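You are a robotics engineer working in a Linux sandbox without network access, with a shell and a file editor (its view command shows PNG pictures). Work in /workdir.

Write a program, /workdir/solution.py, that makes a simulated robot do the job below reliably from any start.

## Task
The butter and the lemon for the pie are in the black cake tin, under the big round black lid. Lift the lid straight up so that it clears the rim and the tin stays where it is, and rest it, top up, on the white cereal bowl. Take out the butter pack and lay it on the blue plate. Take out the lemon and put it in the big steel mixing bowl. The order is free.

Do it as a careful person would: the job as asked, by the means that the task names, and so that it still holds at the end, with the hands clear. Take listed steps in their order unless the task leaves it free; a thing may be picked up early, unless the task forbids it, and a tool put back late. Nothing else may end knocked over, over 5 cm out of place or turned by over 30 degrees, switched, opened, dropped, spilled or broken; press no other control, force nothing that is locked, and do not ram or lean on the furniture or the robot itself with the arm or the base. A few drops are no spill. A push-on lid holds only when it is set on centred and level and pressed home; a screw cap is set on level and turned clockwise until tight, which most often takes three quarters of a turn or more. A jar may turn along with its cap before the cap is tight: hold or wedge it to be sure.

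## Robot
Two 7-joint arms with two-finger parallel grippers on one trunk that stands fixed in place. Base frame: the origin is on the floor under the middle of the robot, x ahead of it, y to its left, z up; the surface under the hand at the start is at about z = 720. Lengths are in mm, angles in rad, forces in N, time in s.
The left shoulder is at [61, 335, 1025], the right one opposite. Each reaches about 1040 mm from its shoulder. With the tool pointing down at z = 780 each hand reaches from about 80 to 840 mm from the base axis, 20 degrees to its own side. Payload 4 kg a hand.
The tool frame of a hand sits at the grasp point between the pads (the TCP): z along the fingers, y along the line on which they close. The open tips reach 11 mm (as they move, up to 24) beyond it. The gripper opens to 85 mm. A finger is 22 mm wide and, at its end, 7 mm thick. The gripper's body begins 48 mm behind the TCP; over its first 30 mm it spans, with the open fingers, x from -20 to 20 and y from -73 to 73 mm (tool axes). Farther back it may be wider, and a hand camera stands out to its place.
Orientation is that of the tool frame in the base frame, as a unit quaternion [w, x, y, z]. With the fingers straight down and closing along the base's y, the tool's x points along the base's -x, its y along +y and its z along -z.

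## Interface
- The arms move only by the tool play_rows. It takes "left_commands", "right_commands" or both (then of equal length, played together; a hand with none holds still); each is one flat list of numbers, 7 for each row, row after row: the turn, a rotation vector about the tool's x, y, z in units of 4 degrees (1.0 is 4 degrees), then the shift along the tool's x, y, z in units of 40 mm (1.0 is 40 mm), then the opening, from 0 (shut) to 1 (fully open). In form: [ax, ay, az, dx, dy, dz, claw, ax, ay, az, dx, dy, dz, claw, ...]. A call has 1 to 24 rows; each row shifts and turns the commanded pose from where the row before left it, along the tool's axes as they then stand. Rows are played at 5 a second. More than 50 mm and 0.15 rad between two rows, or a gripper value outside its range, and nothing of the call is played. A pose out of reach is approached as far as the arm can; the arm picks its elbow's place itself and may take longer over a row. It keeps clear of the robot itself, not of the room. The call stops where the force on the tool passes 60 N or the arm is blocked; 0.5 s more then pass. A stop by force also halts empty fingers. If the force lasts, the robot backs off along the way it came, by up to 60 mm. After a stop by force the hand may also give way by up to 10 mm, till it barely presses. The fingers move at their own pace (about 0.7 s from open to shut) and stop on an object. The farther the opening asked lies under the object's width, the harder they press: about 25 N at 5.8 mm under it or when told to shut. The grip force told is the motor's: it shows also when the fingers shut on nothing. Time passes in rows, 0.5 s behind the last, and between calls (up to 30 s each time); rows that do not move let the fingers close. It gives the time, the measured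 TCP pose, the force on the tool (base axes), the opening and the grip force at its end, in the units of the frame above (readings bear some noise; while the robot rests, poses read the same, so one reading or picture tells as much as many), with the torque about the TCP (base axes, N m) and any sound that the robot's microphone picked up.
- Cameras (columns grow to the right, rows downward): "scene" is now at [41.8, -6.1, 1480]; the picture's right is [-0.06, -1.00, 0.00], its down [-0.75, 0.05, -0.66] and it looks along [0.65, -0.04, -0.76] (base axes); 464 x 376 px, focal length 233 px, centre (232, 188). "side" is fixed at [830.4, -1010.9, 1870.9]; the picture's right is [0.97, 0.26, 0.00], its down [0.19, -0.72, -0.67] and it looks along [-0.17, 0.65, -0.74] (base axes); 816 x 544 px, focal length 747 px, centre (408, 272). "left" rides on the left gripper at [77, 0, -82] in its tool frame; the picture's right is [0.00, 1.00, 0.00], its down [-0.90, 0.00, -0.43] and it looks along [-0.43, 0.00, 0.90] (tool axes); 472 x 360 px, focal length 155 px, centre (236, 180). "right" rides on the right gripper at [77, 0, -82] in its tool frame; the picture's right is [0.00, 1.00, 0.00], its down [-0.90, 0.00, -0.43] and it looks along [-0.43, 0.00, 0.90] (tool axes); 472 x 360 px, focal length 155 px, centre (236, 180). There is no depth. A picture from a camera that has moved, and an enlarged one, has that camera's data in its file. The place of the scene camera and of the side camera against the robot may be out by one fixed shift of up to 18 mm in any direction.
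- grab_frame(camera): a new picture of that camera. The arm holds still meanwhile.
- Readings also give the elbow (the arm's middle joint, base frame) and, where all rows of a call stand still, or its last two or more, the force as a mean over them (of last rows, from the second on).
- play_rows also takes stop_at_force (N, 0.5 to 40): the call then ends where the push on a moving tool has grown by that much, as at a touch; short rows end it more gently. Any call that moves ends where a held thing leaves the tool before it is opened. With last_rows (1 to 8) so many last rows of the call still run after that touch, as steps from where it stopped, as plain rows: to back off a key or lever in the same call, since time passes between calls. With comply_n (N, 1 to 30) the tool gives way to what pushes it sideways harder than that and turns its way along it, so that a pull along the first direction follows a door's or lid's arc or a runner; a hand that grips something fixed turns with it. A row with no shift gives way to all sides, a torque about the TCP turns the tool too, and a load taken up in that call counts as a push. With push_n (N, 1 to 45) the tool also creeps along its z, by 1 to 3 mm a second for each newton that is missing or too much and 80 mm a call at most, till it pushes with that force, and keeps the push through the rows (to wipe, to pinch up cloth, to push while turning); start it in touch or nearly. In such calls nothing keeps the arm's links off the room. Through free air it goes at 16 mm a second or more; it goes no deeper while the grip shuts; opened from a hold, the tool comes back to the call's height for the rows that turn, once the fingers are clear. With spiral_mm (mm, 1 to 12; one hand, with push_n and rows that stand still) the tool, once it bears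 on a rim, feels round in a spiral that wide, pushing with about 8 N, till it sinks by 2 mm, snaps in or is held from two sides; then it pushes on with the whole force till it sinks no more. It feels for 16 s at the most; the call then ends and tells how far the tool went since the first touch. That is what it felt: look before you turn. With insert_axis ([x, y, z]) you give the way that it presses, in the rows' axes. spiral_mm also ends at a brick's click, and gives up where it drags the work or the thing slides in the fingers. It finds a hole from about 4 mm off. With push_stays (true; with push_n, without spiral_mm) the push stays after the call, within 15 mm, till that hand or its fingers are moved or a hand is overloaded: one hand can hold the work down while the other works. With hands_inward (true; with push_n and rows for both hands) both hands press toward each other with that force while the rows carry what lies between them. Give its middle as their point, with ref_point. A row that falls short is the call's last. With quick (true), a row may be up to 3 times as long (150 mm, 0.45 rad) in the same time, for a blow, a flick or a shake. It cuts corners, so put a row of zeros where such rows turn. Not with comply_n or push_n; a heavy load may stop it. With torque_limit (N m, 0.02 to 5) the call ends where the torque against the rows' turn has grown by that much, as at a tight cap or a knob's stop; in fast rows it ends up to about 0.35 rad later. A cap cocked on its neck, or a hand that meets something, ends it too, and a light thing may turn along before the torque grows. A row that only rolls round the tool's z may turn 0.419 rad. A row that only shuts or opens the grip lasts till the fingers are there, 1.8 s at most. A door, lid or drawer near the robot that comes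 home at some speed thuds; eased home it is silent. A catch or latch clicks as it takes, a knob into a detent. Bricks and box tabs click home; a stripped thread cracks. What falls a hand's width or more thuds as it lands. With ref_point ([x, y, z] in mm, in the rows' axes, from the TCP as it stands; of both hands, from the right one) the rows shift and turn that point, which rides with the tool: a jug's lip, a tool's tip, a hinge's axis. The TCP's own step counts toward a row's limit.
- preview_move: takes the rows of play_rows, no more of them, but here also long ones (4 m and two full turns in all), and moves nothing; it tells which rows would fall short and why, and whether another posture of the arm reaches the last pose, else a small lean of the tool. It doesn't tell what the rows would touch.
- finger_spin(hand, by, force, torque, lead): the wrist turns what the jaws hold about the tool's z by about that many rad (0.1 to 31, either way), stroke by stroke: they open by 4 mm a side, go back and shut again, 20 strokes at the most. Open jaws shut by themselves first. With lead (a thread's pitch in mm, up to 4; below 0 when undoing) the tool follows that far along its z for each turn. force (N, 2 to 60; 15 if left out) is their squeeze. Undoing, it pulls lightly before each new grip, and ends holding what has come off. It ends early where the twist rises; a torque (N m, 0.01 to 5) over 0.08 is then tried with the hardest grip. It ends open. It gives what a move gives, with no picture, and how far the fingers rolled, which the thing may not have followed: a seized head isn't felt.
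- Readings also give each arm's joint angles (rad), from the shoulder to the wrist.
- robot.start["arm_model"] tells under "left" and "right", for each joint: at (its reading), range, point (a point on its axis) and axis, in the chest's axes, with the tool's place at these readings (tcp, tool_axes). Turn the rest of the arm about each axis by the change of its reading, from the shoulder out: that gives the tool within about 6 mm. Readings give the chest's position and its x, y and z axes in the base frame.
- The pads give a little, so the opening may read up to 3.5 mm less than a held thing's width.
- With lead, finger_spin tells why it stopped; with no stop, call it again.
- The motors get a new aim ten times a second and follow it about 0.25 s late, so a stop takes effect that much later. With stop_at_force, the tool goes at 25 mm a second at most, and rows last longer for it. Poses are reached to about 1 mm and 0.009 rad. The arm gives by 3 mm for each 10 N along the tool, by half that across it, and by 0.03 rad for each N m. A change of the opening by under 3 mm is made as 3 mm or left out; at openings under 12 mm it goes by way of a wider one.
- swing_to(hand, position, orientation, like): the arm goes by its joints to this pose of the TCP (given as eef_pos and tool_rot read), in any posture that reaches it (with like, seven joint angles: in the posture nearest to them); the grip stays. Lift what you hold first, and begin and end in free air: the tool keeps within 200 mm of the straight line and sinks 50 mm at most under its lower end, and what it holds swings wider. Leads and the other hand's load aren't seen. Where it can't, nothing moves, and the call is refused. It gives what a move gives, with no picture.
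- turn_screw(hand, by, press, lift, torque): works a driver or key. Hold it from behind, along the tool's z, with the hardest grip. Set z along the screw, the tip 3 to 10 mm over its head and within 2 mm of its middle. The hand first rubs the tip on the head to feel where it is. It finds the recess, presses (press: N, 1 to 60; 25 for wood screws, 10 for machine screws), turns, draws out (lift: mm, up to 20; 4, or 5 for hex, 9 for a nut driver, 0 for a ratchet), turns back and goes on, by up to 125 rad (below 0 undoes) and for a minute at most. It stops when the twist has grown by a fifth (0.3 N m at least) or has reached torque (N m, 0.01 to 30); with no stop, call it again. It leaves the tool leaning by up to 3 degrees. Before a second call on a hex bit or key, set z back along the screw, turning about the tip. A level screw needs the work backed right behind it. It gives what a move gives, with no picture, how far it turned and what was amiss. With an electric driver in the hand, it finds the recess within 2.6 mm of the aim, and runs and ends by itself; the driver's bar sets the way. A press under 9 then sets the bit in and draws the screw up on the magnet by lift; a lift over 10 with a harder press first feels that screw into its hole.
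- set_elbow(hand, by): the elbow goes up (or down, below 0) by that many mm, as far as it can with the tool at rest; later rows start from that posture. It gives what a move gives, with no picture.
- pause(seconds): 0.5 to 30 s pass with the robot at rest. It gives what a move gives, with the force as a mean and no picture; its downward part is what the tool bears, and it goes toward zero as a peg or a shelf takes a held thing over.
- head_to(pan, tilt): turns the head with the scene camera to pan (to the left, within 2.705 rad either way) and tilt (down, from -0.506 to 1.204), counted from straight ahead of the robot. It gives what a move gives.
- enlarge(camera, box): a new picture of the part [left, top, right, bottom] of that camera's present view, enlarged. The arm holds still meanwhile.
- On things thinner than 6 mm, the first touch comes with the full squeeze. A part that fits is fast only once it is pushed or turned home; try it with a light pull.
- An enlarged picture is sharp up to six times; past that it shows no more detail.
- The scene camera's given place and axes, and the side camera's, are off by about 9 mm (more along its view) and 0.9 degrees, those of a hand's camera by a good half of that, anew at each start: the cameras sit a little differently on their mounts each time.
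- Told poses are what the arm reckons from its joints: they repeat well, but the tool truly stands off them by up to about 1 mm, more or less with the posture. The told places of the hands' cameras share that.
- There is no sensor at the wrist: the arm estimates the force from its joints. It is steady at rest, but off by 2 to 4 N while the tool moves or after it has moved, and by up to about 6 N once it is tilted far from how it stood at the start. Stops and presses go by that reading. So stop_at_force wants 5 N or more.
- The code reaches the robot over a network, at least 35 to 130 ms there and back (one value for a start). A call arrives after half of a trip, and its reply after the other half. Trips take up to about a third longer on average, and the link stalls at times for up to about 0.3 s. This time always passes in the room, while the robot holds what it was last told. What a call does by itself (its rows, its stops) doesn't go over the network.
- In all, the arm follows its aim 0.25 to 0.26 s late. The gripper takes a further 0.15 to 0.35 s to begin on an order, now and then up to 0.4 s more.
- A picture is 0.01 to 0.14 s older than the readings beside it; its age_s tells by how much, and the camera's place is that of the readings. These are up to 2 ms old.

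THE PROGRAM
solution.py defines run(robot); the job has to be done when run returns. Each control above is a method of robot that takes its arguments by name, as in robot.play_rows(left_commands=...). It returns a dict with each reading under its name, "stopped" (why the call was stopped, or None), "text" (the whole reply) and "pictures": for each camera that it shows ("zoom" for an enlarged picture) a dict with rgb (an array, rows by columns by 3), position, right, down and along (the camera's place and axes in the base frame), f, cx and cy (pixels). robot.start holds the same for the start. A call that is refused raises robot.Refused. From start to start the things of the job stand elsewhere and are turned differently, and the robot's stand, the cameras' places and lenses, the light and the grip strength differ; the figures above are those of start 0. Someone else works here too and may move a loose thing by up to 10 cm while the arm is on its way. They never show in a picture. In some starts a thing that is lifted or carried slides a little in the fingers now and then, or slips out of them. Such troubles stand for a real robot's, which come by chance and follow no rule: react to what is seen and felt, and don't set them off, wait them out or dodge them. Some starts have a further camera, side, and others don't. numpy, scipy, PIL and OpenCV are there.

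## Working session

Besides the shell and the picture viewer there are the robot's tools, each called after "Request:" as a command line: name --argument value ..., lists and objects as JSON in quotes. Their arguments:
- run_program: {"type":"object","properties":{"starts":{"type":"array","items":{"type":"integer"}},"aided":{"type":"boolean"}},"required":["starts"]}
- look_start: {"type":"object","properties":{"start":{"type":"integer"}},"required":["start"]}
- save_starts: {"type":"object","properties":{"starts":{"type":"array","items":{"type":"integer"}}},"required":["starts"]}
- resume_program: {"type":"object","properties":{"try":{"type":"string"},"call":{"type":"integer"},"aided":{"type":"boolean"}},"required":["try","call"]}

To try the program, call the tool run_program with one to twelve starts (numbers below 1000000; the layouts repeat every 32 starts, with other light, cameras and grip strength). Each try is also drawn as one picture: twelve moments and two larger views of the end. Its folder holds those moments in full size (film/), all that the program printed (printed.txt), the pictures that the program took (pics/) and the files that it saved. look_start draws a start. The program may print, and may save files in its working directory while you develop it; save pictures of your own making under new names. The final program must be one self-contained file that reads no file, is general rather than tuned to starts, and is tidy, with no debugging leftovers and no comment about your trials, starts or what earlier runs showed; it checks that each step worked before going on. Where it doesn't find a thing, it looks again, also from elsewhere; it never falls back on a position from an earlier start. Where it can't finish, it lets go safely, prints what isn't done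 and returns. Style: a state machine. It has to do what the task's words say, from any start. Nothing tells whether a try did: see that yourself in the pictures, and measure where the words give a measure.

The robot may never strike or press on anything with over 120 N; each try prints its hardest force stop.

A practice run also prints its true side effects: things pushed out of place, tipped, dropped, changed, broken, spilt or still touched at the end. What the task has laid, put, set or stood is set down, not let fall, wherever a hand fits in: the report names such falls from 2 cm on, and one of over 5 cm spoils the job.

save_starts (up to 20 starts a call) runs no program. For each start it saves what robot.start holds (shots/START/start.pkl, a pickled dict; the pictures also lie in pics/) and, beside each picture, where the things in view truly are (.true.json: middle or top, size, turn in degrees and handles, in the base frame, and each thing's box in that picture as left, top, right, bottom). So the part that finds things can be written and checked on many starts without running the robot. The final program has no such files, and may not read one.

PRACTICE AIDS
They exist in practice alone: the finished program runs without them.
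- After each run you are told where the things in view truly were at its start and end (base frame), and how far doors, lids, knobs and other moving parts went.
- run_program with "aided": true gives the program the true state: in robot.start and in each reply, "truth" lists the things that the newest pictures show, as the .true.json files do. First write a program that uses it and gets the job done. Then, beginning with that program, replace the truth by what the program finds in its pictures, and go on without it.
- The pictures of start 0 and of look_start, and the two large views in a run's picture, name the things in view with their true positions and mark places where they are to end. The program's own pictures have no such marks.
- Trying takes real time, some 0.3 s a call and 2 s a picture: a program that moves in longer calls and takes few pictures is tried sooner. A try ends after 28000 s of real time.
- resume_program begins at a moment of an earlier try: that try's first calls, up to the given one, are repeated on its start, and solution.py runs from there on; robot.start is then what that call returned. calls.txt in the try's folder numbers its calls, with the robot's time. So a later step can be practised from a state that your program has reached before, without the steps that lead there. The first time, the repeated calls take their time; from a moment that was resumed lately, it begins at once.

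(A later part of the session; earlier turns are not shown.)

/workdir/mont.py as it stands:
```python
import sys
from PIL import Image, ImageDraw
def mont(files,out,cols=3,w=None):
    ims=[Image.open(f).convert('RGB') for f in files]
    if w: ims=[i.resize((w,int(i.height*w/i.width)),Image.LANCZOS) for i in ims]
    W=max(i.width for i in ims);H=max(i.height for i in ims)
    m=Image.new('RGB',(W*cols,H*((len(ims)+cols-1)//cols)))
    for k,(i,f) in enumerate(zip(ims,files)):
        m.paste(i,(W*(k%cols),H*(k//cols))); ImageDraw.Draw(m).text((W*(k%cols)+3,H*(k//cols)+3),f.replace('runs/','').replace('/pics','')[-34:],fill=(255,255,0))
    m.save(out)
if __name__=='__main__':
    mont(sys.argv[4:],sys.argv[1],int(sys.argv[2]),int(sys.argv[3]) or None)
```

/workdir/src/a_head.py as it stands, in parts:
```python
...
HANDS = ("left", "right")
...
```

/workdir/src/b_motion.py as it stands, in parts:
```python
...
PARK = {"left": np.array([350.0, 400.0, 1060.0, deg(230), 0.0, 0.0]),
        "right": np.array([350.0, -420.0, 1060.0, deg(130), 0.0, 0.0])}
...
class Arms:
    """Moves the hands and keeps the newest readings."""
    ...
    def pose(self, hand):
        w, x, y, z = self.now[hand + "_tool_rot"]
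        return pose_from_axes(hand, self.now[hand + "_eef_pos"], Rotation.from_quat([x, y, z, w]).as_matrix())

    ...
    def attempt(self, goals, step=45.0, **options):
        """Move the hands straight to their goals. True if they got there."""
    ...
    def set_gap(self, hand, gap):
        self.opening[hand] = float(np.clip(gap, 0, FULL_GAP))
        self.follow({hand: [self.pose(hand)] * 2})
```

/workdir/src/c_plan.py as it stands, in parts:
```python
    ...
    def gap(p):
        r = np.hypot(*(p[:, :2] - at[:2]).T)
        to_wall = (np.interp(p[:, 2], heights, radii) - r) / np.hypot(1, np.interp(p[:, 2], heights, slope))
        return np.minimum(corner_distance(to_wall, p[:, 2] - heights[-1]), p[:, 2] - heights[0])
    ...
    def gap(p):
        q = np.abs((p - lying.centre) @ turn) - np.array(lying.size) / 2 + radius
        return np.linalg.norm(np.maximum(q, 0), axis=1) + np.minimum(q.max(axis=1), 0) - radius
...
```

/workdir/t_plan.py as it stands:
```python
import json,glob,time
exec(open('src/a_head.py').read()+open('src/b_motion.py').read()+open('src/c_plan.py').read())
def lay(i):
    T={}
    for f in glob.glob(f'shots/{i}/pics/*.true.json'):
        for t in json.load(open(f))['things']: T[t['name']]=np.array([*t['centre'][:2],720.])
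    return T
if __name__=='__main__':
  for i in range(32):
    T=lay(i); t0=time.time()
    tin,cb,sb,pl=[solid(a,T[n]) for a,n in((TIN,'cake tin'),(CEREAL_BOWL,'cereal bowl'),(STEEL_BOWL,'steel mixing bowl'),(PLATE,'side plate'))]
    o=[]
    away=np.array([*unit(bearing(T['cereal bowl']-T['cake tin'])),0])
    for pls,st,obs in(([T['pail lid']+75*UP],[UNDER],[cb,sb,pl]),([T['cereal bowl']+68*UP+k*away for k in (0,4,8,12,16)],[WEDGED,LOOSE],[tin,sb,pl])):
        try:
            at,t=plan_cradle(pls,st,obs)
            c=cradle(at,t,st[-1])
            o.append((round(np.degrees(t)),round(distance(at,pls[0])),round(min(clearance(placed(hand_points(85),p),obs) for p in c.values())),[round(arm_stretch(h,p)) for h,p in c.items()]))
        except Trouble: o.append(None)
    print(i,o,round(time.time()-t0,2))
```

Request:
run_program --starts '[13,1,3,4,5,6,7,8,11,12,14,15]' --aided true

```text
start 13: the program ran to its end; ended at 169 s after 113 calls; force stops 0; side effects: none; picture: runs/023_start13/film.png
truly, at the start (base frame, mm): pail lid middle [500.0, 150.0, 811.0], turned -90.0 degrees; cereal bowl middle [445.0, -198.0, 754.0], turned 50.0 degrees; side plate middle [739.0, 395.0, 730.0], turned -19.0 degrees; steel mixing bowl middle [986.0, -96.0, 782.0], turned -31.0 degrees; cake tin middle [500.0, 150.0, 757.0], turned -90.0 degrees
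truly, at the end (base frame, mm): pail lid middle [444.0, -198.0, 804.0], turned -90.0 degrees; cereal bowl middle [445.0, -198.0, 754.0], turned 50.0 degrees; butter pack middle [742.0, 395.0, 746.0], turned 10.0 degrees; side plate middle [739.0, 395.0, 730.0], turned -19.0 degrees; lemon middle [1028.0, -78.0, 756.0]; steel mixing bowl middle [986.0, -97.0, 782.0], turned -32.0 degrees; cake tin middle [500.0, 150.0, 757.0], turned -90.0 degrees
in steel r [1009, -90, 783] F[0, -1, 0] g50.4/32 lemon[1013, -90, 778] 
61.0:61.6/1.0 60.8:61.6/2.6
61.0:61.6/1.5 60.8:61.6/2.7
over plate l [736, 395, 918] F[2, 0, -3] g61.2/2 butter[741, 395, 911] 
on plate l [738, 394, 753] F[2, 0, 2] g61.6/4 butter[742, 395, 746]

start 1: the program ran to its end; ended at 165 s after 112 calls; force stops 0; side effects: none; picture: runs/023_start1/film.png
truly, at the start (base frame, mm): pail lid middle [500.0, 100.0, 811.0], turned -90.0 degrees; cereal bowl middle [417.0, -190.0, 754.0], turned 17.0 degrees; side plate middle [760.0, 150.0, 730.0], turned -90.0 degrees; steel mixing bowl middle [837.0, -189.0, 782.0], turned 124.0 degrees; cake tin middle [500.0, 100.0, 757.0], turned -90.0 degrees
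truly, at the end (base frame, mm): pail lid middle [416.0, -191.0, 804.0], turned -87.0 degrees; cereal bowl middle [417.0, -190.0, 754.0], turned 17.0 degrees; butter pack middle [762.0, 149.0, 746.0], turned -10.0 degrees; side plate middle [760.0, 150.0, 730.0], turned -90.0 degrees; lemon middle [847.0, -189.0, 752.0]; steel mixing bowl middle [837.0, -189.0, 782.0], turned 124.0 degrees
in steel r [829, -190, 763] F[0, 1, 1] g49.9/38 lemon[830, -190, 756] 
61.0:62.1/1.6 60.8:61.4/3.2
61.0:61.4/1.4 60.8:61.4/2.5
over plate l [758, 151, 918] F[1, -1, -2] g61.1/3 butter[761, 149, 912]/1 
on plate l [758, 151, 752] F[1, -1, 4] g61.4/3 butter[762, 149, 746]

start 3: the program ran to its end; ended at 66 s after 48 calls; force stops 0; side effects: pail lid was let fall 5 cm into its place; picture: runs/023_start3/film.png
truly, at the start (base frame, mm): pail lid middle [350.0, 150.0, 811.0], turned -90.0 degrees; cereal bowl middle [286.0, -202.0, 754.0], turned -164.0 degrees; side plate middle [598.0, 295.0, 730.0], turned 18.0 degrees; steel mixing bowl middle [860.0, -116.0, 782.0], turned -162.0 degrees; cake tin middle [350.0, 150.0, 757.0], turned -90.0 degrees
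truly, at the end (base frame, mm): pail lid middle [284.0, -26.0, 777.0], turned -54.0 degrees; cereal bowl middle [286.0, -202.0, 754.0], turned -164.0 degrees; butter pack middle [350.0, 190.0, 744.0], turned 0.0 degrees; side plate middle [598.0, 295.0, 730.0], turned 18.0 degrees; lemon middle [348.0, 96.0, 752.0]; steel mixing bowl middle [860.0, -116.0, 782.0], turned -162.0 degrees; cake tin middle [350.0, 150.0, 757.0], turned -90.0 degrees
TROUBLE place_lid a hand did not get to its place: out of reach

start 4: the program ran to its end; ended at 211 s after 152 calls; force stops 0; side effects: none; picture: runs/023_start4/film.png
truly, at the start (base frame, mm): pail lid middle [500.0, 150.0, 811.0], turned -90.0 degrees; cereal bowl middle [438.0, -210.0, 754.0], turned 115.0 degrees; side plate middle [742.0, 411.0, 730.0], turned -10.0 degrees; steel mixing bowl middle [870.0, -132.0, 782.0], turned -110.0 degrees; cake tin middle [500.0, 150.0, 757.0], turned -90.0 degrees
truly, at the end (base frame, mm): pail lid middle [439.0, -210.0, 804.0], turned -90.0 degrees; cereal bowl middle [438.0, -210.0, 754.0], turned 115.0 degrees; butter pack middle [744.0, 411.0, 746.0], turned 10.0 degrees; side plate middle [742.0, 411.0, 730.0], turned -10.0 degrees; lemon middle [870.0, -133.0, 752.0]; steel mixing bowl middle [870.0, -132.0, 782.0], turned -110.0 degrees; cake tin middle [500.0, 150.0, 757.0], turned -90.0 degrees
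in steel r [849, -137, 763] F[-2, 2, 0] g52.8/19 lemon[850, -137, 757] 
61.0:62.1/1.3 60.8:61.5/1.7 60.6:61.5/2.0 60.4:61.5/2.1 60.2:61.5/1.9 60.0:61.5/1.9 59.8:61.5/3.6
61.0:62.1/0.8 60.8:61.5/1.9 60.6:61.5/1.6 60.4:61.5/2.0 60.2:61.5/1.9 60.0:61.5/2.0 59.8:61.5/3.6
over plate l [740, 410, 919] F[0, 1, -3] g61.2/3 butter[744, 410, 911] 
on plate l [741, 411, 754] F[-3, 3, 2] g61.5/3 butter[745, 411, 746]

start 5: the program ran to its end; ended at 162 s after 112 calls; force stops 0; side effects: none; picture: runs/023_start5/film.png
truly, at the start (base frame, mm): pail lid middle [350.0, 150.0, 811.0], turned -90.0 degrees; cereal bowl middle [465.0, -139.0, 754.0], turned 0.0 degrees; side plate middle [610.0, 200.0, 730.0], turned -90.0 degrees; steel mixing bowl middle [838.0, -94.0, 782.0], turned -142.0 degrees; cake tin middle [350.0, 150.0, 757.0], turned -90.0 degrees
truly, at the end (base frame, mm): pail lid middle [466.0, -139.0, 804.0], turned -90.0 degrees; cereal bowl middle [465.0, -139.0, 754.0], turned 0.0 degrees; butter pack middle [610.0, 199.0, 746.0], turned -10.0 degrees; side plate middle [610.0, 200.0, 730.0], turned -90.0 degrees; lemon middle [856.0, -88.0, 752.0]; steel mixing bowl middle [838.0, -94.0, 782.0], turned -142.0 degrees; cake tin middle [350.0, 150.0, 757.0], turned -90.0 degrees
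in steel r [837, -95, 764] F[0, 0, 1] g50.0/36 lemon[839, -94, 757] 
61.0:61.6/1.2 60.8:61.6/3.0
61.0:61.6/2.0 60.8:61.6/2.8
over plate l [610, 201, 919] F[-1, 0, -3] g61.6/3 butter[611, 201, 910] 
on plate l [610, 199, 753] F[0, 0, 3] g61.6/4 butter[610, 199, 746]

start 6: the program ran to its end; ended at 190 s after 129 calls; force stops 0; side effects: none; picture: runs/023_start6/film.png
truly, at the start (base frame, mm): pail lid middle [500.0, 100.0, 811.0], turned -90.0 degrees; cereal bowl middle [493.0, -261.0, 754.0], turned -84.0 degrees; side plate middle [739.0, 250.0, 730.0], turned 81.0 degrees; steel mixing bowl middle [961.0, -191.0, 782.0], turned 118.0 degrees; cake tin middle [500.0, 100.0, 757.0], turned -90.0 degrees
truly, at the end (base frame, mm): pail lid middle [493.0, -262.0, 804.0], turned -90.0 degrees; cereal bowl middle [493.0, -261.0, 754.0], turned -84.0 degrees; butter pack middle [501.0, 100.0, 744.0], turned -1.0 degrees; side plate middle [739.0, 250.0, 730.0], turned 81.0 degrees; lemon middle [1006.0, -189.0, 756.0]; steel mixing bowl middle [961.0, -191.0, 782.0], turned 118.0 degrees
in steel r [985, -187, 768] F[1, 1, 1] g52.1/24 lemon[990, -187, 762] 
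61.0:61.6/1.0 60.8:61.6/2.1 60.6:61.6/2.1 60.4:61.6/2.1 60.2:61.6/2.4
61.0:61.9/1.6 60.8:61.6/2.0 60.6:61.6/2.4
over plate l [736, 253, 920] F[1, 1, 3] g60.8/0 butter[501, 100, 744] 
on plate l [736, 251, 749] F[2, 2, 5] g60.8/0 butter[501, 100, 744]

start 7: the program ran to its end; ended at 165 s after 112 calls; force stops 0; side effects: none; picture: runs/023_start7/film.png
truly, at the start (base frame, mm): pail lid middle [500.0, 50.0, 811.0], turned -90.0 degrees; cereal bowl middle [567.0, -342.0, 754.0], turned -80.0 degrees; side plate middle [676.0, 295.0, 730.0], turned -107.0 degrees; steel mixing bowl middle [872.0, -217.0, 782.0], turned 4.0 degrees; cake tin middle [500.0, 50.0, 757.0], turned -90.0 degrees
truly, at the end (base frame, mm): pail lid middle [568.0, -342.0, 804.0], turned -90.0 degrees; cereal bowl middle [567.0, -342.0, 754.0], turned -80.0 degrees; butter pack middle [676.0, 295.0, 746.0], turned 0.0 degrees; side plate middle [676.0, 295.0, 730.0], turned -107.0 degrees; lemon middle [888.0, -220.0, 752.0]; steel mixing bowl middle [872.0, -217.0, 782.0], turned 4.0 degrees
in steel r [867, -218, 763] F[0, 1, 0] g50.8/32 lemon[868, -218, 757] 
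61.0:61.6/1.3 60.8:61.6/2.3
61.0:61.6/1.1 60.8:61.6/2.8
over plate l [674, 295, 920] F[0, 1, -4] g61.6/2 butter[676, 295, 911]/2 
on plate l [674, 295, 752] F[0, 2, 2] g61.6/3 butter[677, 295, 746]

start 8: the program ran to its end; ended at 172 s after 116 calls; force stops 0; side effects: none; picture: runs/023_start8/film.png
truly, at the start (base frame, mm): pail lid middle [500.0, 100.0, 811.0], turned -90.0 degrees; cereal bowl middle [437.0, -223.0, 754.0], turned 136.0 degrees; side plate middle [752.0, 118.0, 730.0], turned 15.0 degrees; steel mixing bowl middle [911.0, -164.0, 782.0], turned 92.0 degrees; cake tin middle [500.0, 100.0, 757.0], turned -90.0 degrees
truly, at the end (base frame, mm): pail lid middle [437.0, -224.0, 804.0], turned -90.0 degrees; cereal bowl middle [437.0, -223.0, 754.0], turned 136.0 degrees; butter pack middle [753.0, 117.0, 746.0], turned -20.0 degrees; side plate middle [752.0, 118.0, 730.0], turned 15.0 degrees; lemon middle [939.0, -164.0, 752.0]; steel mixing bowl middle [911.0, -164.0, 782.0], turned 92.0 degrees
in steel r [909, -164, 765] F[0, -1, -2] g50.8/31 lemon[911, -163, 759] 
61.0:62.1/2.0 60.8:61.5/2.9
61.0:62.1/1.5 60.8:61.5/2.2 60.6:61.5/2.9
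over plate l [750, 118, 920] F[-4, 0, -4] g61.5/3 butter[752, 117, 912] 
on plate l [750, 118, 753] F[-2, 1, 0] g61.5/3 butter[753, 117, 746]

start 11: the program ran to its end; ended at 73 s after 51 calls; force stops 0; side effects: none; picture: runs/023_start11/film.png
truly, at the start (base frame, mm): pail lid middle [450.0, 100.0, 811.0], turned -90.0 degrees; cereal bowl middle [428.0, -129.0, 754.0], turned 142.0 degrees; side plate middle [710.0, 150.0, 730.0], turned -90.0 degrees; steel mixing bowl middle [806.0, -142.0, 782.0], turned -30.0 degrees; cake tin middle [450.0, 100.0, 757.0], turned -90.0 degrees
truly, at the end (base frame, mm): pail lid middle [428.0, -129.0, 804.0], turned -24.0 degrees; cereal bowl middle [428.0, -129.0, 754.0], turned 142.0 degrees; butter pack middle [450.0, 140.0, 744.0], turned 0.0 degrees; side plate middle [710.0, 150.0, 730.0], turned -90.0 degrees; lemon middle [447.0, 46.0, 752.0]; steel mixing bowl middle [806.0, -142.0, 782.0], turned -30.0 degrees; cake tin middle [450.0, 100.0, 757.0], turned -90.0 degrees
TROUBLE place_lid a hand did not get to its place: out of reach

start 12: the program ran to its end; ended at 183 s after 123 calls; force stops 0; side effects: none; picture: runs/023_start12/film.png
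truly, at the start (base frame, mm): pail lid middle [550.0, 150.0, 811.0], turned -90.0 degrees; cereal bowl middle [491.0, -233.0, 754.0], turned 89.0 degrees; side plate middle [768.0, 140.0, 730.0], turned 180.0 degrees; steel mixing bowl middle [756.0, -147.0, 782.0], turned -101.0 degrees; cake tin middle [550.0, 150.0, 757.0], turned -90.0 degrees
truly, at the end (base frame, mm): pail lid middle [492.0, -233.0, 804.0], turned -89.0 degrees; cereal bowl middle [491.0, -233.0, 754.0], turned 89.0 degrees; butter pack middle [550.0, 151.0, 744.0], turned 2.0 degrees; side plate middle [768.0, 140.0, 730.0], turned 180.0 degrees; lemon middle [771.0, -143.0, 752.0]; steel mixing bowl middle [756.0, -147.0, 782.0], turned -101.0 degrees; cake tin middle [550.0, 150.0, 757.0], turned -90.0 degrees
in steel r [756, -147, 763] F[0, 1, 0] g52.7/19 lemon[757, -147, 756] 
61.0:61.9/1.0 60.8:61.5/1.8 60.6:61.5/2.2 60.4:60.9/0.0!7 60.2:61.5/2.5
61.0:61.9/1.1 60.8:61.5/1.3 60.6:61.5/1.7 60.4:60.1/9.4!18 60.2:61.5/2.5
TROUBLE butter a hand did not get to its place: stopped in row 6 (left hand): the held thing left the tool; the commanded pose is now the measured one

start 14: the program ran to its end; ended at 215 s after 152 calls; force stops 0; side effects: none; picture: runs/023_start14/film.png
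truly, at the start (base frame, mm): pail lid middle [500.0, 100.0, 811.0], turned -90.0 degrees; cereal bowl middle [622.0, -239.0, 754.0], turned 147.0 degrees; side plate middle [742.0, 103.0, 730.0], turned -1.0 degrees; steel mixing bowl middle [927.0, -204.0, 782.0], turned 30.0 degrees; cake tin middle [500.0, 100.0, 757.0], turned -90.0 degrees
truly, at the end (base frame, mm): pail lid middle [622.0, -239.0, 804.0], turned -90.0 degrees; cereal bowl middle [622.0, -239.0, 754.0], turned 147.0 degrees; butter pack middle [739.0, 104.0, 746.0], turned -20.0 degrees; side plate middle [742.0, 103.0, 730.0], turned -1.0 degrees; lemon middle [959.0, -200.0, 752.0]; steel mixing bowl middle [927.0, -204.0, 782.0], turned 30.0 degrees
in steel r [932, -204, 766] F[2, -2, -1] g52.8/19 lemon[935, -204, 760] 
61.0:61.5/1.1 60.8:61.5/1.8 60.6:61.5/1.6 60.4:61.5/1.8 60.2:61.5/2.0 60.0:61.5/2.0 59.8:61.5/2.6
61.0:61.5/1.2 60.8:61.5/1.8 60.6:61.5/1.9 60.4:61.5/1.8 60.2:61.5/1.8 60.0:61.5/2.1 59.8:61.5/2.5
over plate l [740, 104, 919] F[-2, 0, -2] g61.2/2 butter[741, 103, 903]/10 
on plate l [739, 104, 762] F[-1, 0, -1] g61.2/2 butter[740, 103, 747] stopped in row 4 (left hand): the force on the too

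start 15: the program ran to its end; ended at 168 s after 112 calls; force stops 0; side effects: none; picture: runs/023_start15/film.png
truly, at the start (base frame, mm): pail lid middle [500.0, 100.0, 811.0], turned -90.0 degrees; cereal bowl middle [447.0, -161.0, 754.0], turned -117.0 degrees; side plate middle [754.0, 209.0, 730.0], turned 4.0 degrees; steel mixing bowl middle [765.0, -200.0, 782.0], turned -109.0 degrees; cake tin middle [500.0, 100.0, 757.0], turned -90.0 degrees
truly, at the end (base frame, mm): pail lid middle [447.0, -161.0, 804.0], turned -57.0 degrees; cereal bowl middle [447.0, -161.0, 754.0], turned -117.0 degrees; butter pack middle [754.0, 209.0, 746.0], turned -10.0 degrees; side plate middle [754.0, 209.0, 730.0], turned 4.0 degrees; lemon middle [779.0, -195.0, 752.0]; steel mixing bowl middle [765.0, -200.0, 782.0], turned -109.0 degrees
in steel r [764, -199, 762] F[-1, 0, 1] g50.7/31 lemon[765, -200, 756] 
61.0:61.6/1.4 60.8:61.6/2.9
61.0:61.9/1.5 60.8:61.6/2.4
over plate l [752, 209, 918] F[1, 1, -4] g61.6/2 butter[754, 208, 910]/1 
on plate l [752, 210, 753] F[3, 2, 1] g61.6/3 butter[754, 209, 746]
```

```bash
cd /workdir && cat > ex.py <<'E'

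def run(robot):
    a=Arms(robot); h='left'
    def series(g,n):
        a.set_gap(h,g+5)
        t0=a.now['time_s']
        a.opening[h]=g
        a.now=robot.play_rows(left_commands=[0,0,0,0.002,0,0,g/85]); out=[]
        for k in range(n):
            out.append('%.1f %.1f/%.1f'%(a.now['time_s']-t0,a.gap(h),a.now[h+'_finger_force']))
            a.now=robot.head_to(pan=0.0,tilt=0.95)
        print(g,' | '.join(out),[t['size'] for t in robot.grab_frame(camera=h)['truth'] if t['name'][:4]=='butt'])
    for g in (59.5,59,58.5,58,57.5,57): series(g,9)
    a.set_gap(h,76)
    robot.enlarge(camera=h,box=[136,120,336,272])
E
cat src/a_head.py src/b_motion.py src/c_plan.py ex.py > solution.py
```

```text
(no output)
```

Request:
resume_program --try "012_start0" --call 74 --aided true

```text
start 0: the program ran to its end; ended at 201 s after 74 calls; force stops 0; side effects: none; picture: runs/024_start0/film.png
truly, at the start (base frame, mm): pail lid middle [500.0, 50.0, 811.0], turned -90.0 degrees; cereal bowl middle [432.0, -266.0, 754.0], turned 70.0 degrees; side plate middle [740.0, 142.0, 730.0], turned 175.0 degrees; steel mixing bowl middle [884.0, -215.0, 782.0], turned -134.0 degrees; cake tin middle [500.0, 50.0, 757.0], turned -90.0 degrees
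truly, at the end (base frame, mm): pail lid middle [433.0, -267.0, 804.0], turned -90.0 degrees; butter pack middle [500.0, 90.0, 744.0], turned 0.0 degrees; side plate middle [740.0, 142.0, 730.0], turned 175.0 degrees; lemon middle [898.0, -220.0, 752.0]; steel mixing bowl middle [884.0, -215.0, 782.0], turned -134.0 degrees; cake tin middle [500.0, 50.0, 757.0], turned -90.0 degrees; pastry brush middle [910.0, 220.0, 726.0], turned -87.0 degrees
59.5 1.0 61.2/4.6 | 2.1 61.2/4.3 | 3.2 61.2/4.3 | 4.4 61.2/4.3 | 5.5 61.2/4.3 | 6.6 61.2/4.1 | 7.7 61.2/4.7 | 8.9 61.2/3.6 | 10.0 61.2/4.2 [[100.0, 62.0, 40.0]]
59 1.2 60.8/6.4 | 2.4 60.8/6.9 | 3.5 60.8/6.6 | 4.6 60.8/6.7 | 5.8 60.8/6.1 | 6.9 60.8/6.0 | 8.0 60.8/6.8 | 9.2 60.8/6.5 | 10.3 60.8/6.6 [[100.0, 62.0, 40.0]]
58.5 1.2 60.4/7.2 | 2.4 60.8/7.8 | 3.5 60.8/7.8 | 4.6 60.8/7.6 | 5.7 60.8/7.4 | 6.9 60.8/7.2 | 8.0 60.8/7.6 | 9.1 60.8/7.5 | 10.3 60.8/7.3 [[100.0, 62.0, 40.0]]
58 1.7 60.4/7.8 | 2.9 60.4/8.3 | 4.0 60.4/7.8 | 5.1 60.4/7.7 | 6.2 60.4/8.1 | 7.4 60.4/8.4 | 8.5 60.4/8.8 | 9.6 60.4/8.1 | 10.8 60.4/7.6 [[100.0, 62.0, 40.0]]
57.5 1.4 60.4/10.5 | 2.6 60.4/10.1 | 3.7 60.4/10.7 | 5.0 60.4/10.1 | 6.3 60.4/10.2 | 7.4 60.4/10.8 | 8.5 60.4/10.0 | 9.7 60.4/10.4 | 10.8 60.4/10.5 [[100.0, 62.0, 40.0]]
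57 1.2 60.0/11.9 | 2.4 60.0/11.6 | 3.5 60.0/11.6 | 4.6 60.0/12.4 | 5.9 60.0/11.1 | 7.0 60.0/11.9 | 8.2 60.0/11.6 | 9.4 60.0/11.7 | 10.5 60.0/11.6 [[100.0, 62.0, 40.0]]
```

```bash
cd /workdir && for k in 12 13 1 6; do echo $k $(grep pause runs/023_start$k/calls.txt | awk '{print $1}' | tr '\n' ' '); done; cat > ex.py <<'E'

def run(robot):
    a=Arms(robot); h='left'
    def rep(): return '%.1f/%.1f'%(a.gap(h),a.now[h+'_finger_force'])
    for g in (61,59.3,59.3,59.3,59.3,59.3,61,59,59,59,59,61,58.5,58.5,58.5,61):
        a.set_gap(h,72); a.set_gap(h,g); r=rep(); a.now=robot.pause(seconds=1.5); print(g,r,rep(),end=' | ')
    a.set_gap(h,76)
E
cat src/a_head.py src/b_motion.py src/c_plan.py ex.py > solution.py
```

```text
12 76 77 80 81 84 85 88 89 92 93 105 106 109 110 113 114 117 118 121 122
13 78 79 82 83 95 96 99 100
1 77 78 81 82 94 95 98 99
6 78 79 82 83 86 87 90 91 94 95 107 108 111 112 115 116
```

Request:
resume_program --try "023_start12" --call 73 --aided true

```text
start 12: the program ran to its end; ended at 191 s after 49 calls; force stops 0; side effects: none; picture: runs/025_start12/film.png
truly, at the start (base frame, mm): pail lid middle [550.0, 150.0, 811.0], turned -90.0 degrees; cereal bowl middle [491.0, -233.0, 754.0], turned 89.0 degrees; side plate middle [768.0, 140.0, 730.0], turned 180.0 degrees; steel mixing bowl middle [756.0, -147.0, 782.0], turned -101.0 degrees; cake tin middle [550.0, 150.0, 757.0], turned -90.0 degrees
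truly, at the end (base frame, mm): pail lid middle [492.0, -233.0, 804.0], turned -89.0 degrees; cereal bowl middle [491.0, -233.0, 754.0], turned 89.0 degrees; butter pack middle [551.0, 190.0, 744.0], turned 0.0 degrees; side plate middle [768.0, 140.0, 730.0], turned 180.0 degrees; lemon middle [771.0, -143.0, 752.0]; steel mixing bowl middle [756.0, -147.0, 782.0], turned -101.0 degrees; cake tin middle [550.0, 150.0, 757.0], turned -90.0 degrees; pastry brush middle [960.0, 320.0, 726.0], turned -87.0 degrees
61 61.9/1.1 61.9/1.6 | 59.3 61.1/7.0 61.1/4.3 | 59.3 61.1/5.7 61.1/5.2 | 59.3 61.1/4.4 61.1/4.8 | 59.3 61.1/5.6 61.1/5.5 | 59.3 61.1/4.8 61.1/5.4 | 61 61.5/1.6 61.5/0.9 | 59 60.9/5.6 60.9/6.3 | 59 61.1/5.6 61.1/6.0 | 59 60.9/6.3 60.9/6.3 | 59 61.1/5.3 61.1/5.8 | 61 61.5/0.7 61.5/1.5 | 58.5 60.9/7.8 60.9/7.5 | 58.5 60.9/8.0 60.9/8.4 | 58.5 60.9/7.9 60.9/7.9 | 61 61.9/0.8 61.9/0.7 |
```

Request:
resume_program --try "023_start1" --call 91 --aided true

```text
start 1: the program ran to its end; ended at 207 s after 49 calls; force stops 0; side effects: none; picture: runs/026_start1/film.png
truly, at the start (base frame, mm): pail lid middle [500.0, 100.0, 811.0], turned -90.0 degrees; cereal bowl middle [417.0, -190.0, 754.0], turned 17.0 degrees; side plate middle [760.0, 150.0, 730.0], turned -90.0 degrees; steel mixing bowl middle [837.0, -189.0, 782.0], turned 124.0 degrees; cake tin middle [500.0, 100.0, 757.0], turned -90.0 degrees
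truly, at the end (base frame, mm): pail lid middle [416.0, -191.0, 804.0], turned -87.0 degrees; cereal bowl middle [417.0, -190.0, 754.0], turned 17.0 degrees; butter pack middle [501.0, 99.0, 744.0], turned 0.0 degrees; side plate middle [760.0, 150.0, 730.0], turned -90.0 degrees; lemon middle [847.0, -189.0, 752.0]; steel mixing bowl middle [837.0, -189.0, 782.0], turned 124.0 degrees; cake tin middle [500.0, 100.0, 757.0], turned -90.0 degrees; pastry brush middle [910.0, 270.0, 726.0], turned -87.0 degrees
61 61.4/1.5 61.4/1.0 | 59.3 61.1/5.1 61.1/5.4 | 59.3 60.5/12.2 61.1/4.8 | 59.3 61.1/4.1 61.1/4.4 | 59.3 60.8/6.4 60.8/6.5 | 59.3 61.1/4.9 61.1/4.6 | 61 61.4/2.4 61.4/2.0 | 59 61.1/5.2 61.1/5.1 | 59 60.8/6.8 60.8/6.9 | 59 60.8/7.2 60.8/7.9 | 59 61.1/5.2 61.1/5.1 | 61 61.4/2.0 61.4/2.2 | 58.5 60.8/7.7 60.8/8.1 | 58.5 60.8/7.3 60.8/7.9 | 58.5 60.8/7.9 60.8/7.7 | 61 62.1/1.1 62.1/0.8 |
```

Request:
resume_program --try "023_start13" --call 92 --aided true

```text
start 13: the program ran to its end; ended at 213 s after 49 calls; force stops 0; side effects: none; picture: runs/027_start13/film.png
truly, at the start (base frame, mm): pail lid middle [500.0, 150.0, 811.0], turned -90.0 degrees; cereal bowl middle [445.0, -198.0, 754.0], turned 50.0 degrees; side plate middle [739.0, 395.0, 730.0], turned -19.0 degrees; steel mixing bowl middle [986.0, -96.0, 782.0], turned -31.0 degrees; cake tin middle [500.0, 150.0, 757.0], turned -90.0 degrees
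truly, at the end (base frame, mm): pail lid middle [444.0, -198.0, 804.0], turned -90.0 degrees; cereal bowl middle [445.0, -198.0, 754.0], turned 50.0 degrees; butter pack middle [501.0, 150.0, 744.0], turned 0.0 degrees; side plate middle [739.0, 395.0, 730.0], turned -19.0 degrees; lemon middle [1028.0, -78.0, 756.0]; steel mixing bowl middle [986.0, -97.0, 782.0], turned -32.0 degrees; cake tin middle [500.0, 150.0, 757.0], turned -90.0 degrees; pastry brush middle [910.0, 320.0, 726.0], turned -87.0 degrees
61 61.6/1.2 61.6/1.3 | 59.3 61.2/4.7 61.2/4.5 | 59.3 59.2/0.1 59.6/0.8 | 59.3 60.0/0.4 59.6/0.2 | 59.3 60.0/0.2 60.0/0.6 | 59.3 60.0/0.1 60.0/0.1 | 61 60.8/0.1 60.8/0.0 | 59 59.6/1.7 59.6/2.0 | 59 59.6/1.2 59.6/1.0 | 59 60.0/0.5 60.0/0.7 | 59 59.6/1.9 59.6/2.6 | 61 61.2/0.1 61.2/0.1 | 58.5 59.2/2.5 59.2/2.7 | 58.5 59.2/3.8 59.2/3.3 | 58.5 59.6/1.6 59.6/1.9 | 61 61.6/0.1 61.6/0.1 |
```

```bash
cd /workdir && cat > ex.py <<'E'

def run(robot):
    a=Arms(robot); h='left'
    def f(): return a.now[h+'_finger_force']
    width=62.0
    for over,under in VARIANTS:
        out=[]
        for k in range(10):
            a.set_gap(h,width+over); a.set_gap(h,width-under); f0=f(); a.now=robot.pause(seconds=1.0)
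            out.append('%.0f/%.1f'%(f0,f()))
            if f()<2.8:
                width=a.gap(h)+(0.4 if f()>1.2 else -0.2); out.append('DENT>%.1f'%width)
        print(over,under,*out)
    a.set_gap(h,76)
VARIANTS=[(2,3.5),(2,2.8),(10,3.5),(10,2.8)]
E
cat src/a_head.py src/b_motion.py src/c_plan.py ex.py > solution.py
```

```text
(no output)
```

Request:
resume_program --try "023_start13" --call 92 --aided true

```text
start 13: the program ran to its end; ended at 301 s after 121 calls; force stops 0; side effects: none; picture: runs/028_start13/film.png
truly, at the start (base frame, mm): pail lid middle [500.0, 150.0, 811.0], turned -90.0 degrees; cereal bowl middle [445.0, -198.0, 754.0], turned 50.0 degrees; side plate middle [739.0, 395.0, 730.0], turned -19.0 degrees; steel mixing bowl middle [986.0, -96.0, 782.0], turned -31.0 degrees; cake tin middle [500.0, 150.0, 757.0], turned -90.0 degrees
truly, at the end (base frame, mm): pail lid middle [444.0, -198.0, 804.0], turned -90.0 degrees; cereal bowl middle [445.0, -198.0, 754.0], turned 50.0 degrees; butter pack middle [502.0, 150.0, 744.0], turned 0.0 degrees; side plate middle [739.0, 395.0, 730.0], turned -19.0 degrees; lemon middle [1028.0, -78.0, 756.0]; steel mixing bowl middle [986.0, -97.0, 782.0], turned -32.0 degrees; cake tin middle [500.0, 150.0, 757.0], turned -90.0 degrees; pastry brush middle [910.0, 320.0, 726.0], turned -87.0 degrees
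2 3.5 8/7.6 8/7.4 7/6.9 7/6.7 7/7.5 7/6.6 7/7.1 7/7.2 8/7.0 7/7.4
2 2.8 4/4.7 7/6.1 7/7.4 5/4.8 7/6.5 12/7.2 5/5.0 6/6.2 5/4.4 6/6.7
10 3.5 6/7.3 8/7.8 8/7.4 7/7.6 8/7.4 8/7.0 7/7.5 7/7.6 8/7.0 7/7.3
10 2.8 5/4.7 6/6.2 5/5.0 6/6.3 5/4.8 8/7.1 6/5.0 6/6.6 6/6.4 5/5.6
```

Request:
resume_program --try "023_start1" --call 91 --aided true

```text
start 1: the program ran to its end; ended at 293 s after 121 calls; force stops 0; side effects: none; picture: runs/029_start1/film.png
truly, at the start (base frame, mm): pail lid middle [500.0, 100.0, 811.0], turned -90.0 degrees; cereal bowl middle [417.0, -190.0, 754.0], turned 17.0 degrees; side plate middle [760.0, 150.0, 730.0], turned -90.0 degrees; steel mixing bowl middle [837.0, -189.0, 782.0], turned 124.0 degrees; cake tin middle [500.0, 100.0, 757.0], turned -90.0 degrees
truly, at the end (base frame, mm): pail lid middle [416.0, -191.0, 804.0], turned -87.0 degrees; butter pack middle [503.0, 98.0, 744.0], turned 0.0 degrees; side plate middle [760.0, 150.0, 730.0], turned -90.0 degrees; lemon middle [847.0, -189.0, 752.0]; steel mixing bowl middle [837.0, -189.0, 782.0], turned 124.0 degrees; cake tin middle [500.0, 100.0, 757.0], turned -90.0 degrees; pastry brush middle [910.0, 270.0, 726.0], turned -87.0 degrees
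2 3.5 9/8.2 8/8.7 8/7.8 8/8.7 8/7.9 8/7.5 8/8.0 8/7.7 8/7.6 8/8.1
2 2.8 6/5.2 8/6.8 5/5.3 7/7.1 4/4.9 7/6.9 5/4.5 6/6.6 5/5.0 7/6.8
10 3.5 7/8.0 8/7.5 8/7.5 7/7.4 8/7.5 8/7.5 8/7.8 7/7.4 8/7.7 7/7.5
10 2.8 6/5.5 6/6.5 5/5.7 7/6.7 6/4.3 6/6.7 5/5.2 6/6.8 5/5.0 7/6.7
```

View /workdir/runs/023_start3/film.png

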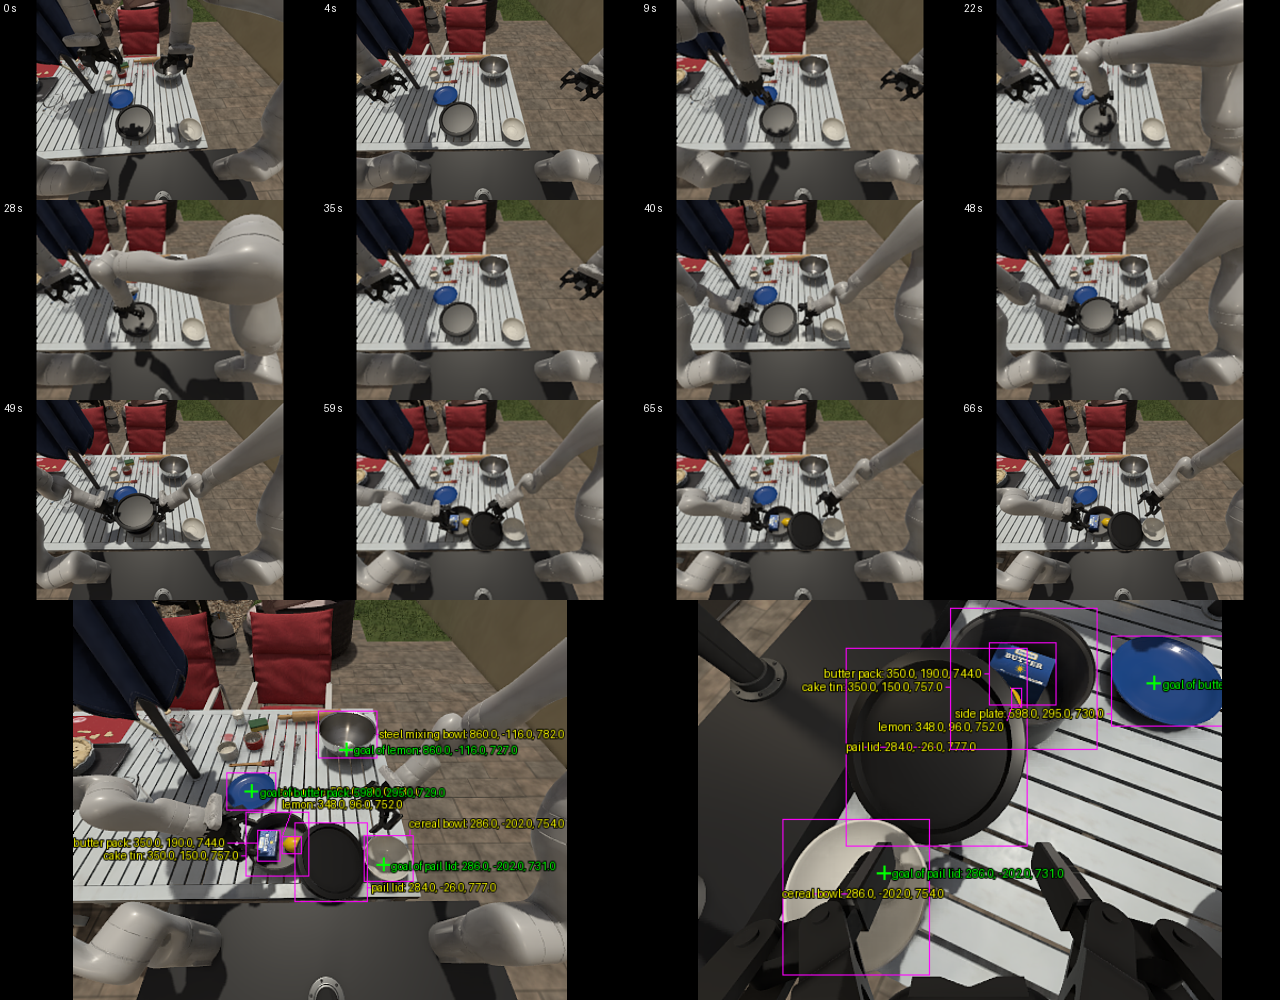

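```bash
cd /workdir && tail -14 runs/023_start3/calls.txt | tr '\n' ';'; echo; tail -16 runs/023_start11/calls.txt | tr '\n' ';'; echo; python3 t_plan.py | awk '$0 !~ /\[\(0, 0.*\(0, 0/'; python3 - <<'E'
import pickle,numpy as np
s=pickle.load(open('/workdir/shots/0/start.pkl','rb'))
for h in('left','right'):
    m=s['arm_model'][h]
    print(h,{k:v for k,v in m.items() if k!='joints'} if isinstance(m,dict) else type(m))
    for j in m['joints']: print('  ',j)
E
```

```text
35 49.3 s enlarge;36 51.9 s play_rows;37 53.2 s play_rows;38 53.2 s grab_frame;39 53.3 s enlarge;40 54.2 s play_rows;41 56.3 s play_rows;42 58.6 s play_rows;43 60.4 s play_rows;44 60.5 s grab_frame;45 60.5 s grab_frame;46 63.1 s play_rows;47 64.5 s play_rows;48 65.5 s play_rows;
36 56.8 s play_rows;37 56.9 s grab_frame;38 56.9 s enlarge;39 57.8 s play_rows;40 59.8 s play_rows;41 61.3 s play_rows;42 62.8 s play_rows;43 62.9 s grab_frame;44 63.0 s grab_frame;45 65.5 s play_rows;46 67.0 s play_rows;47 67.1 s grab_frame;48 67.2 s grab_frame;49 70.6 s play_rows;50 72.2 s play_rows;51 73.0 s play_rows;
1 [(0, 0, 42, [448, 456]), (3, 0, 13, [404, 408])] 0.27
3 [(0, 0, 52, [319, 335]), (54, 0, 35, [354, 475])] 0.31
9 [(0, 0, 24, [497, 504]), (6, 12, 4, [517, 562])] 0.21
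11 [(0, 0, 16, [399, 407]), (66, 0, 35, [348, 651])] 0.23
15 [(0, 0, 29, [448, 456]), (33, 0, 16, [324, 559])] 0.24
20 [(0, 0, 29, [448, 456]), (54, 0, 35, [355, 649])] 0.25
24 [(0, 0, 13, [391, 396]), (60, 0, 34, [364, 611])] 0.24
26 [(0, 0, 29, [448, 456]), (27, 0, 13, [341, 539])] 0.25
31 [(0, 0, 29, [507, 518]), (3, 8, 4, [502, 522])] 0.27
left {'at': [0.17907, 0.35099, -0.49602, 1.29713, 0.16389, 1.53257, 2.48605], 'range': [[-3.05433, 3.05433], [-2.19911, 2.19911], [-3.05433, 3.05433], [0.03491, 2.53073], [-3.05433, 3.05433], [-2.04204, 2.04204], [-3.05433, 3.05433]], 'point': [[60.0, 330.0, -128.4], [61.0, 335.3, 0.0], [133.3, 328.7, 197.6], [200.6, 310.8, 396.2], [362.0, 178.8, 389.4], [445.8, 114.2, 385.4], [445.7, 113.9, 218.0]], 'axis': [[0.0, 0.0, -1.0], [0.1781, 0.984, 0.0], [0.3383, -0.0612, 0.939], [0.5964, 0.7858, -0.1636], [0.7922, -0.6091, -0.0374], [0.6095, 0.7928, -0.0006], [0.0003, -0.001, -1.0]], 'slides': [False, False, False, False, False, False, False], 'tcp': [445.8, 113.7, 75.9], 'tool_axes': [[-1.0, -0.0001, -0.0003], [-0.0001, 1.0, -0.001], [0.0003, -0.001, -1.0]]}Traceback (most recent call last):
  File "<stdin>", line 6, in <module>
KeyError: 'joints'
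```

```bash
cd /workdir && cat > ex.py <<'E'

def run(robot):
    a=Arms(robot)
    def q(): return [(np.round(a.pose(h),2).tolist(),a.now[h+'_joint angles'],a.now[h+'_elbow']) for h in HANDS]
    print(q())
    rows={h+'_commands':a.rows(h,[a.pose(h)+s*(PARK[h]-a.pose(h)) for s in np.linspace(0,1,11)]).ravel().tolist() for h in HANDS}
    p=robot.preview_move(**rows); print(p)
    print(a.attempt(PARK),a.now['text'][:500]); print(q())
E
cat src/a_head.py src/b_motion.py src/c_plan.py ex.py > solution.py
```

```text
(no output)
```

Request:
resume_program --try "023_start11" --call 48 --aided true

```text
start 11: the program ran to its end; ended at 73 s after 3 calls; force stops 0; side effects: none; picture: runs/030_start11/film.png
truly, at the start (base frame, mm): pail lid middle [450.0, 100.0, 811.0], turned -90.0 degrees; cereal bowl middle [428.0, -129.0, 754.0], turned 142.0 degrees; side plate middle [710.0, 150.0, 730.0], turned -90.0 degrees; steel mixing bowl middle [806.0, -142.0, 782.0], turned -30.0 degrees; cake tin middle [450.0, 100.0, 757.0], turned -90.0 degrees
truly, at the end (base frame, mm): pail lid middle [428.0, -129.0, 804.0], turned -24.0 degrees; cereal bowl middle [428.0, -129.0, 754.0], turned 142.0 degrees; butter pack middle [450.0, 140.0, 744.0], turned 0.0 degrees; side plate middle [710.0, 150.0, 730.0], turned -90.0 degrees; lemon middle [447.0, 46.0, 752.0]; steel mixing bowl middle [806.0, -142.0, 782.0], turned -30.0 degrees; cake tin middle [450.0, 100.0, 757.0], turned -90.0 degrees
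[([297.3, -70.1, 938.4, 5.86, 0.64, -0.29], [0.75, 0.463, -0.852, 2.147, -1.716, -0.949, 0.988], [199.0, 210.1, 1404.1]), ([559.6, -186.8, 938.5, 2.72, -0.64, 0.28], [0.005, 1.108, -0.325, 0.618, -0.126, 2.007, 2.459], [435.8, -334.1, 1214.0])]
{'stopped': None, 'text': 'left hand would fall short: row 8, 9, 10 (row 8: joint 6, 7 at its end (1 is at the shoulder); short by 35.0 mm and 0.14 rad; another posture of the arm reaches the last pose)', 'left hand would fall short': 'row 8, 9, 10 (row 8: joint 6, 7 at its end (1 is at the shoulder); short by 35.0 mm and 0.14 rad; another posture of the arm reaches the last pose)', 'truth': [{'name': 'pail lid', 'centre': [428.0, -129.0, 804.0], 'size': [242.0, 242.0, 32.0], 'yaw': -24.0, 'tilt': 0, 'foot_top_z': [788.0, 820.0]}, {'name': 'cereal bowl', 'centre': [428.0, -129.0, 754.0], 'size': [150.0, 148.0, 68.0], 'yaw': 142.0, 'tilt': 0, 'foot_top_z': [720.0, 788.0]}, {'name': 'butter pack', 'centre': [450.0, 140.0, 744.0], 'size': [100.0, 62.0, 40.0], 'yaw': 0.0, 'tilt': 0, 'foot_top_z': [724.0, 764.0]}, {'name': 'side plate', 'centre': [710.0, 150.0, 730.0], 'size': [200.0, 197.0, 20.0], 'yaw': -90.0, 'tilt': 0, 'foot_top_z': [720.0, 740.0]}, {'name': 'lemon', 'centre': [447.0, 46.0, 752.0], 'corners': [[476.0, 39.0, 754.0], [447.0, 92.0, 753.0], [419.0, 48.0, 750.0], [447.0, 7.0, 752.0]], 'top_z': 781.0}, {'name': 'steel mixing bowl', 'centre': [806.0, -142.0, 782.0], 'size': [260.0, 256.0, 125.0], 'yaw': -30.0, 'tilt': 0, 'foot_top_z': [720.0, 845.0]}, {'name': 'cake tin', 'centre': [450.0, 100.0, 757.0], 'size': [210.0, 207.0, 75.0], 'yaw': -90.0, 'tilt': 0, 'foot_top_z': [720.0, 795.0]}], 'pictures': {}}
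False time_s: 72.6
left_eef_pos: [332.7, 273.0, 1025.6]
left_tool_rot: [0.042, -0.632, 0.77, -0.085]
left_ft_force: [1.0, -0.3, 2.3]
left_ft_torque: [0.02, 0.1, 0.0]
left_finger_gap: 85.3
left_finger_force: 0.2
left_joint angles: [-0.552, 1.211, -2.494, 2.087, -2.231, -2.049, 3.06]
left_elbow: [386.1, 550.1, 1175.9]
left hand out of reach, approached as far as the arm can: row 5 (row 5: joint 6, 7 at its end (1 is at the shoulder); short by 13.0 mm and 0.052 rad)
right_eef_pos: [400.5, -363.9, 1030.9]
[([332.7, 273.0, 1025.6, 4.52, 0.17, -0.08], [-0.552, 1.211, -2.494, 2.087, -2.231, -2.049, 3.06], [386.1, 550.1, 1175.9]), ([400.5, -363.9, 1030.9, 2.38, -0.16, 0.07], [-0.29, 0.236, -0.185, 1.66, -0.009, 1.415, 2.492], [150.9, -362.9, 1434.0])]
```

```bash
cd /workdir && cat > data.py <<'E'
import json,glob,os,numpy as np
from PIL import Image
def load(run):
    log=json.load(open(run+'/log.json'))
    files=[f for f in sorted(glob.glob(run+'/pics/*.png')) if not os.path.basename(f).startswith('000_')]
    assert len(files)==len(log),(run,len(files),len(log))
    out=[]
    for f,l in zip(files,log):
        assert l['camera'] in f,(f,l['camera'])
        out.append(dict(l,file=f,truth={t['name']:t for t in (l['truth'] or [])}))
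    return out
def picture(f):
    j=json.load(open(f[:-4]+'.json'))
    j['rgb']=np.array(Image.open(f).convert('RGB')); return j
RUNS=[r for r in sorted(glob.glob('runs/02[23]_*'))+['runs/012_start0'] if r!='runs/022_start13']
E
python3 - <<'E'
from data import *
from mont import mont
d=load('runs/023_start7'); print([(i,x['tag'],x['camera']) for i,x in enumerate(d)]); print({k:v for k,v in picture(d[1]['file']).items() if k!='rgb'}, picture(d[1]['file'])['rgb'].shape)
mont([d[i]['file'] for i in (2,3,8,10,12,15,17,18,24,25,26,27,28,30,32,34,35,36,23,38)],'v/a.png',5,320)
E
```

```text
Traceback (most recent call last):
  File "<stdin>", line 3, in <module>
  File "/workdir/data.py", line 6, in load
    assert len(files)==len(log),(run,len(files),len(log))
           ^^^^^^^^^^^^^^^^^^^^
AssertionError: ('runs/023_start7', 38, 37)
```

View /workdir/v/a.png

```text
The path /workdir/v/a.png does not exist. Please provide a valid path.
```

```bash
cd /workdir && ls runs/023_start7/pics/*.png | xargs -n1 basename | tr '\n' ' '; python3 -c "
import json
print([(l['tag'],l['camera']) for l in json.load(open('runs/023_start7/log.json'))])"
```

```text
000_left.png 000_right.png 000_scene.png 000_side.png 003_scene.png 004_zoom.png 006_left.png 009_left.png 011_left.png 017_right.png 019_right.png 022_right.png 027_left.png 028_right.png 031_left.png 032_right.png 039_left.png 040_right.png 041_scene.png 042_zoom.png 044_scene.png 045_zoom.png 051_left.png 052_right.png 055_left.png 056_right.png 059_scene.png 060_zoom.png 062_right.png 065_right.png 070_right.png 073_right.png 079_right.png 086_left.png 088_left.png 106_left.png 108_left.png 121_left.png 123_left.png 129_left.png 133_scene.png 134_zoom.png [('survey', 'scene'), ('survey', 'zoom'), ('calib', 'left'), ('calib',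 'left'), ('calib', 'left'), ('calib', 'right'), ('calib', 'right'), ('calib', 'right'), ('lid150', 'left'), ('lid150', 'right'), ('lid29', 'left'), ('lid29', 'right'), ('lifted', 'left'), ('lifted', 'right'), ('lifted', 'scene'), ('lifted', 'zoom'), ('over bowl', 'scene'), ('over bowl', 'zoom'), ('loose', 'left'), ('loose', 'right'), ('placed', 'left'), ('placed', 'right'), ('open', 'scene'), ('open', 'zoom'), ('tin view', 'right'), ('hover lemon', 'right'), ('held lemon', 'right'), ('over steel', 'right'), ('lemon put', 'right'), ('tin view', 'left'), ('hover butter', 'left'), ('shifted', 'left'), ('hover butter', 'left'), ('held butter', 'left'), ('over plate', 'left'), ('butter put', 'left'), ('end', 'scene')]
```

```bash
cd /workdir && sed -i 's/    assert len(files)==len(log).*/    if len(files)==len(log)+1: log.append(dict(log[-1],camera="zoom"))/' data.py && python3 - <<'E'
from data import *
from mont import mont
d=load('runs/023_start7'); print({k:v for k,v in picture(d[1]['file']).items() if k!='rgb'}, picture(d[1]['file'])['rgb'].shape)
mont([d[i]['file'] for i in (1,2,3,8,10,12,15,17,18,23,24,25,26,27,28,30,32,33,34,35)],'v/a.png',5,320)
E
```

```text
{'position': [34.7, -0.0, 1471.2], 'right': [-0.0005, -1.0, 0.0], 'down': [-0.8129, 0.0004, -0.5824], 'along': [0.5824, -0.0003, -0.8129], 'f': 317.1, 'cx': 232.0, 'cy': 188.0, 'age_s': 0.113} (376, 464, 3)
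```

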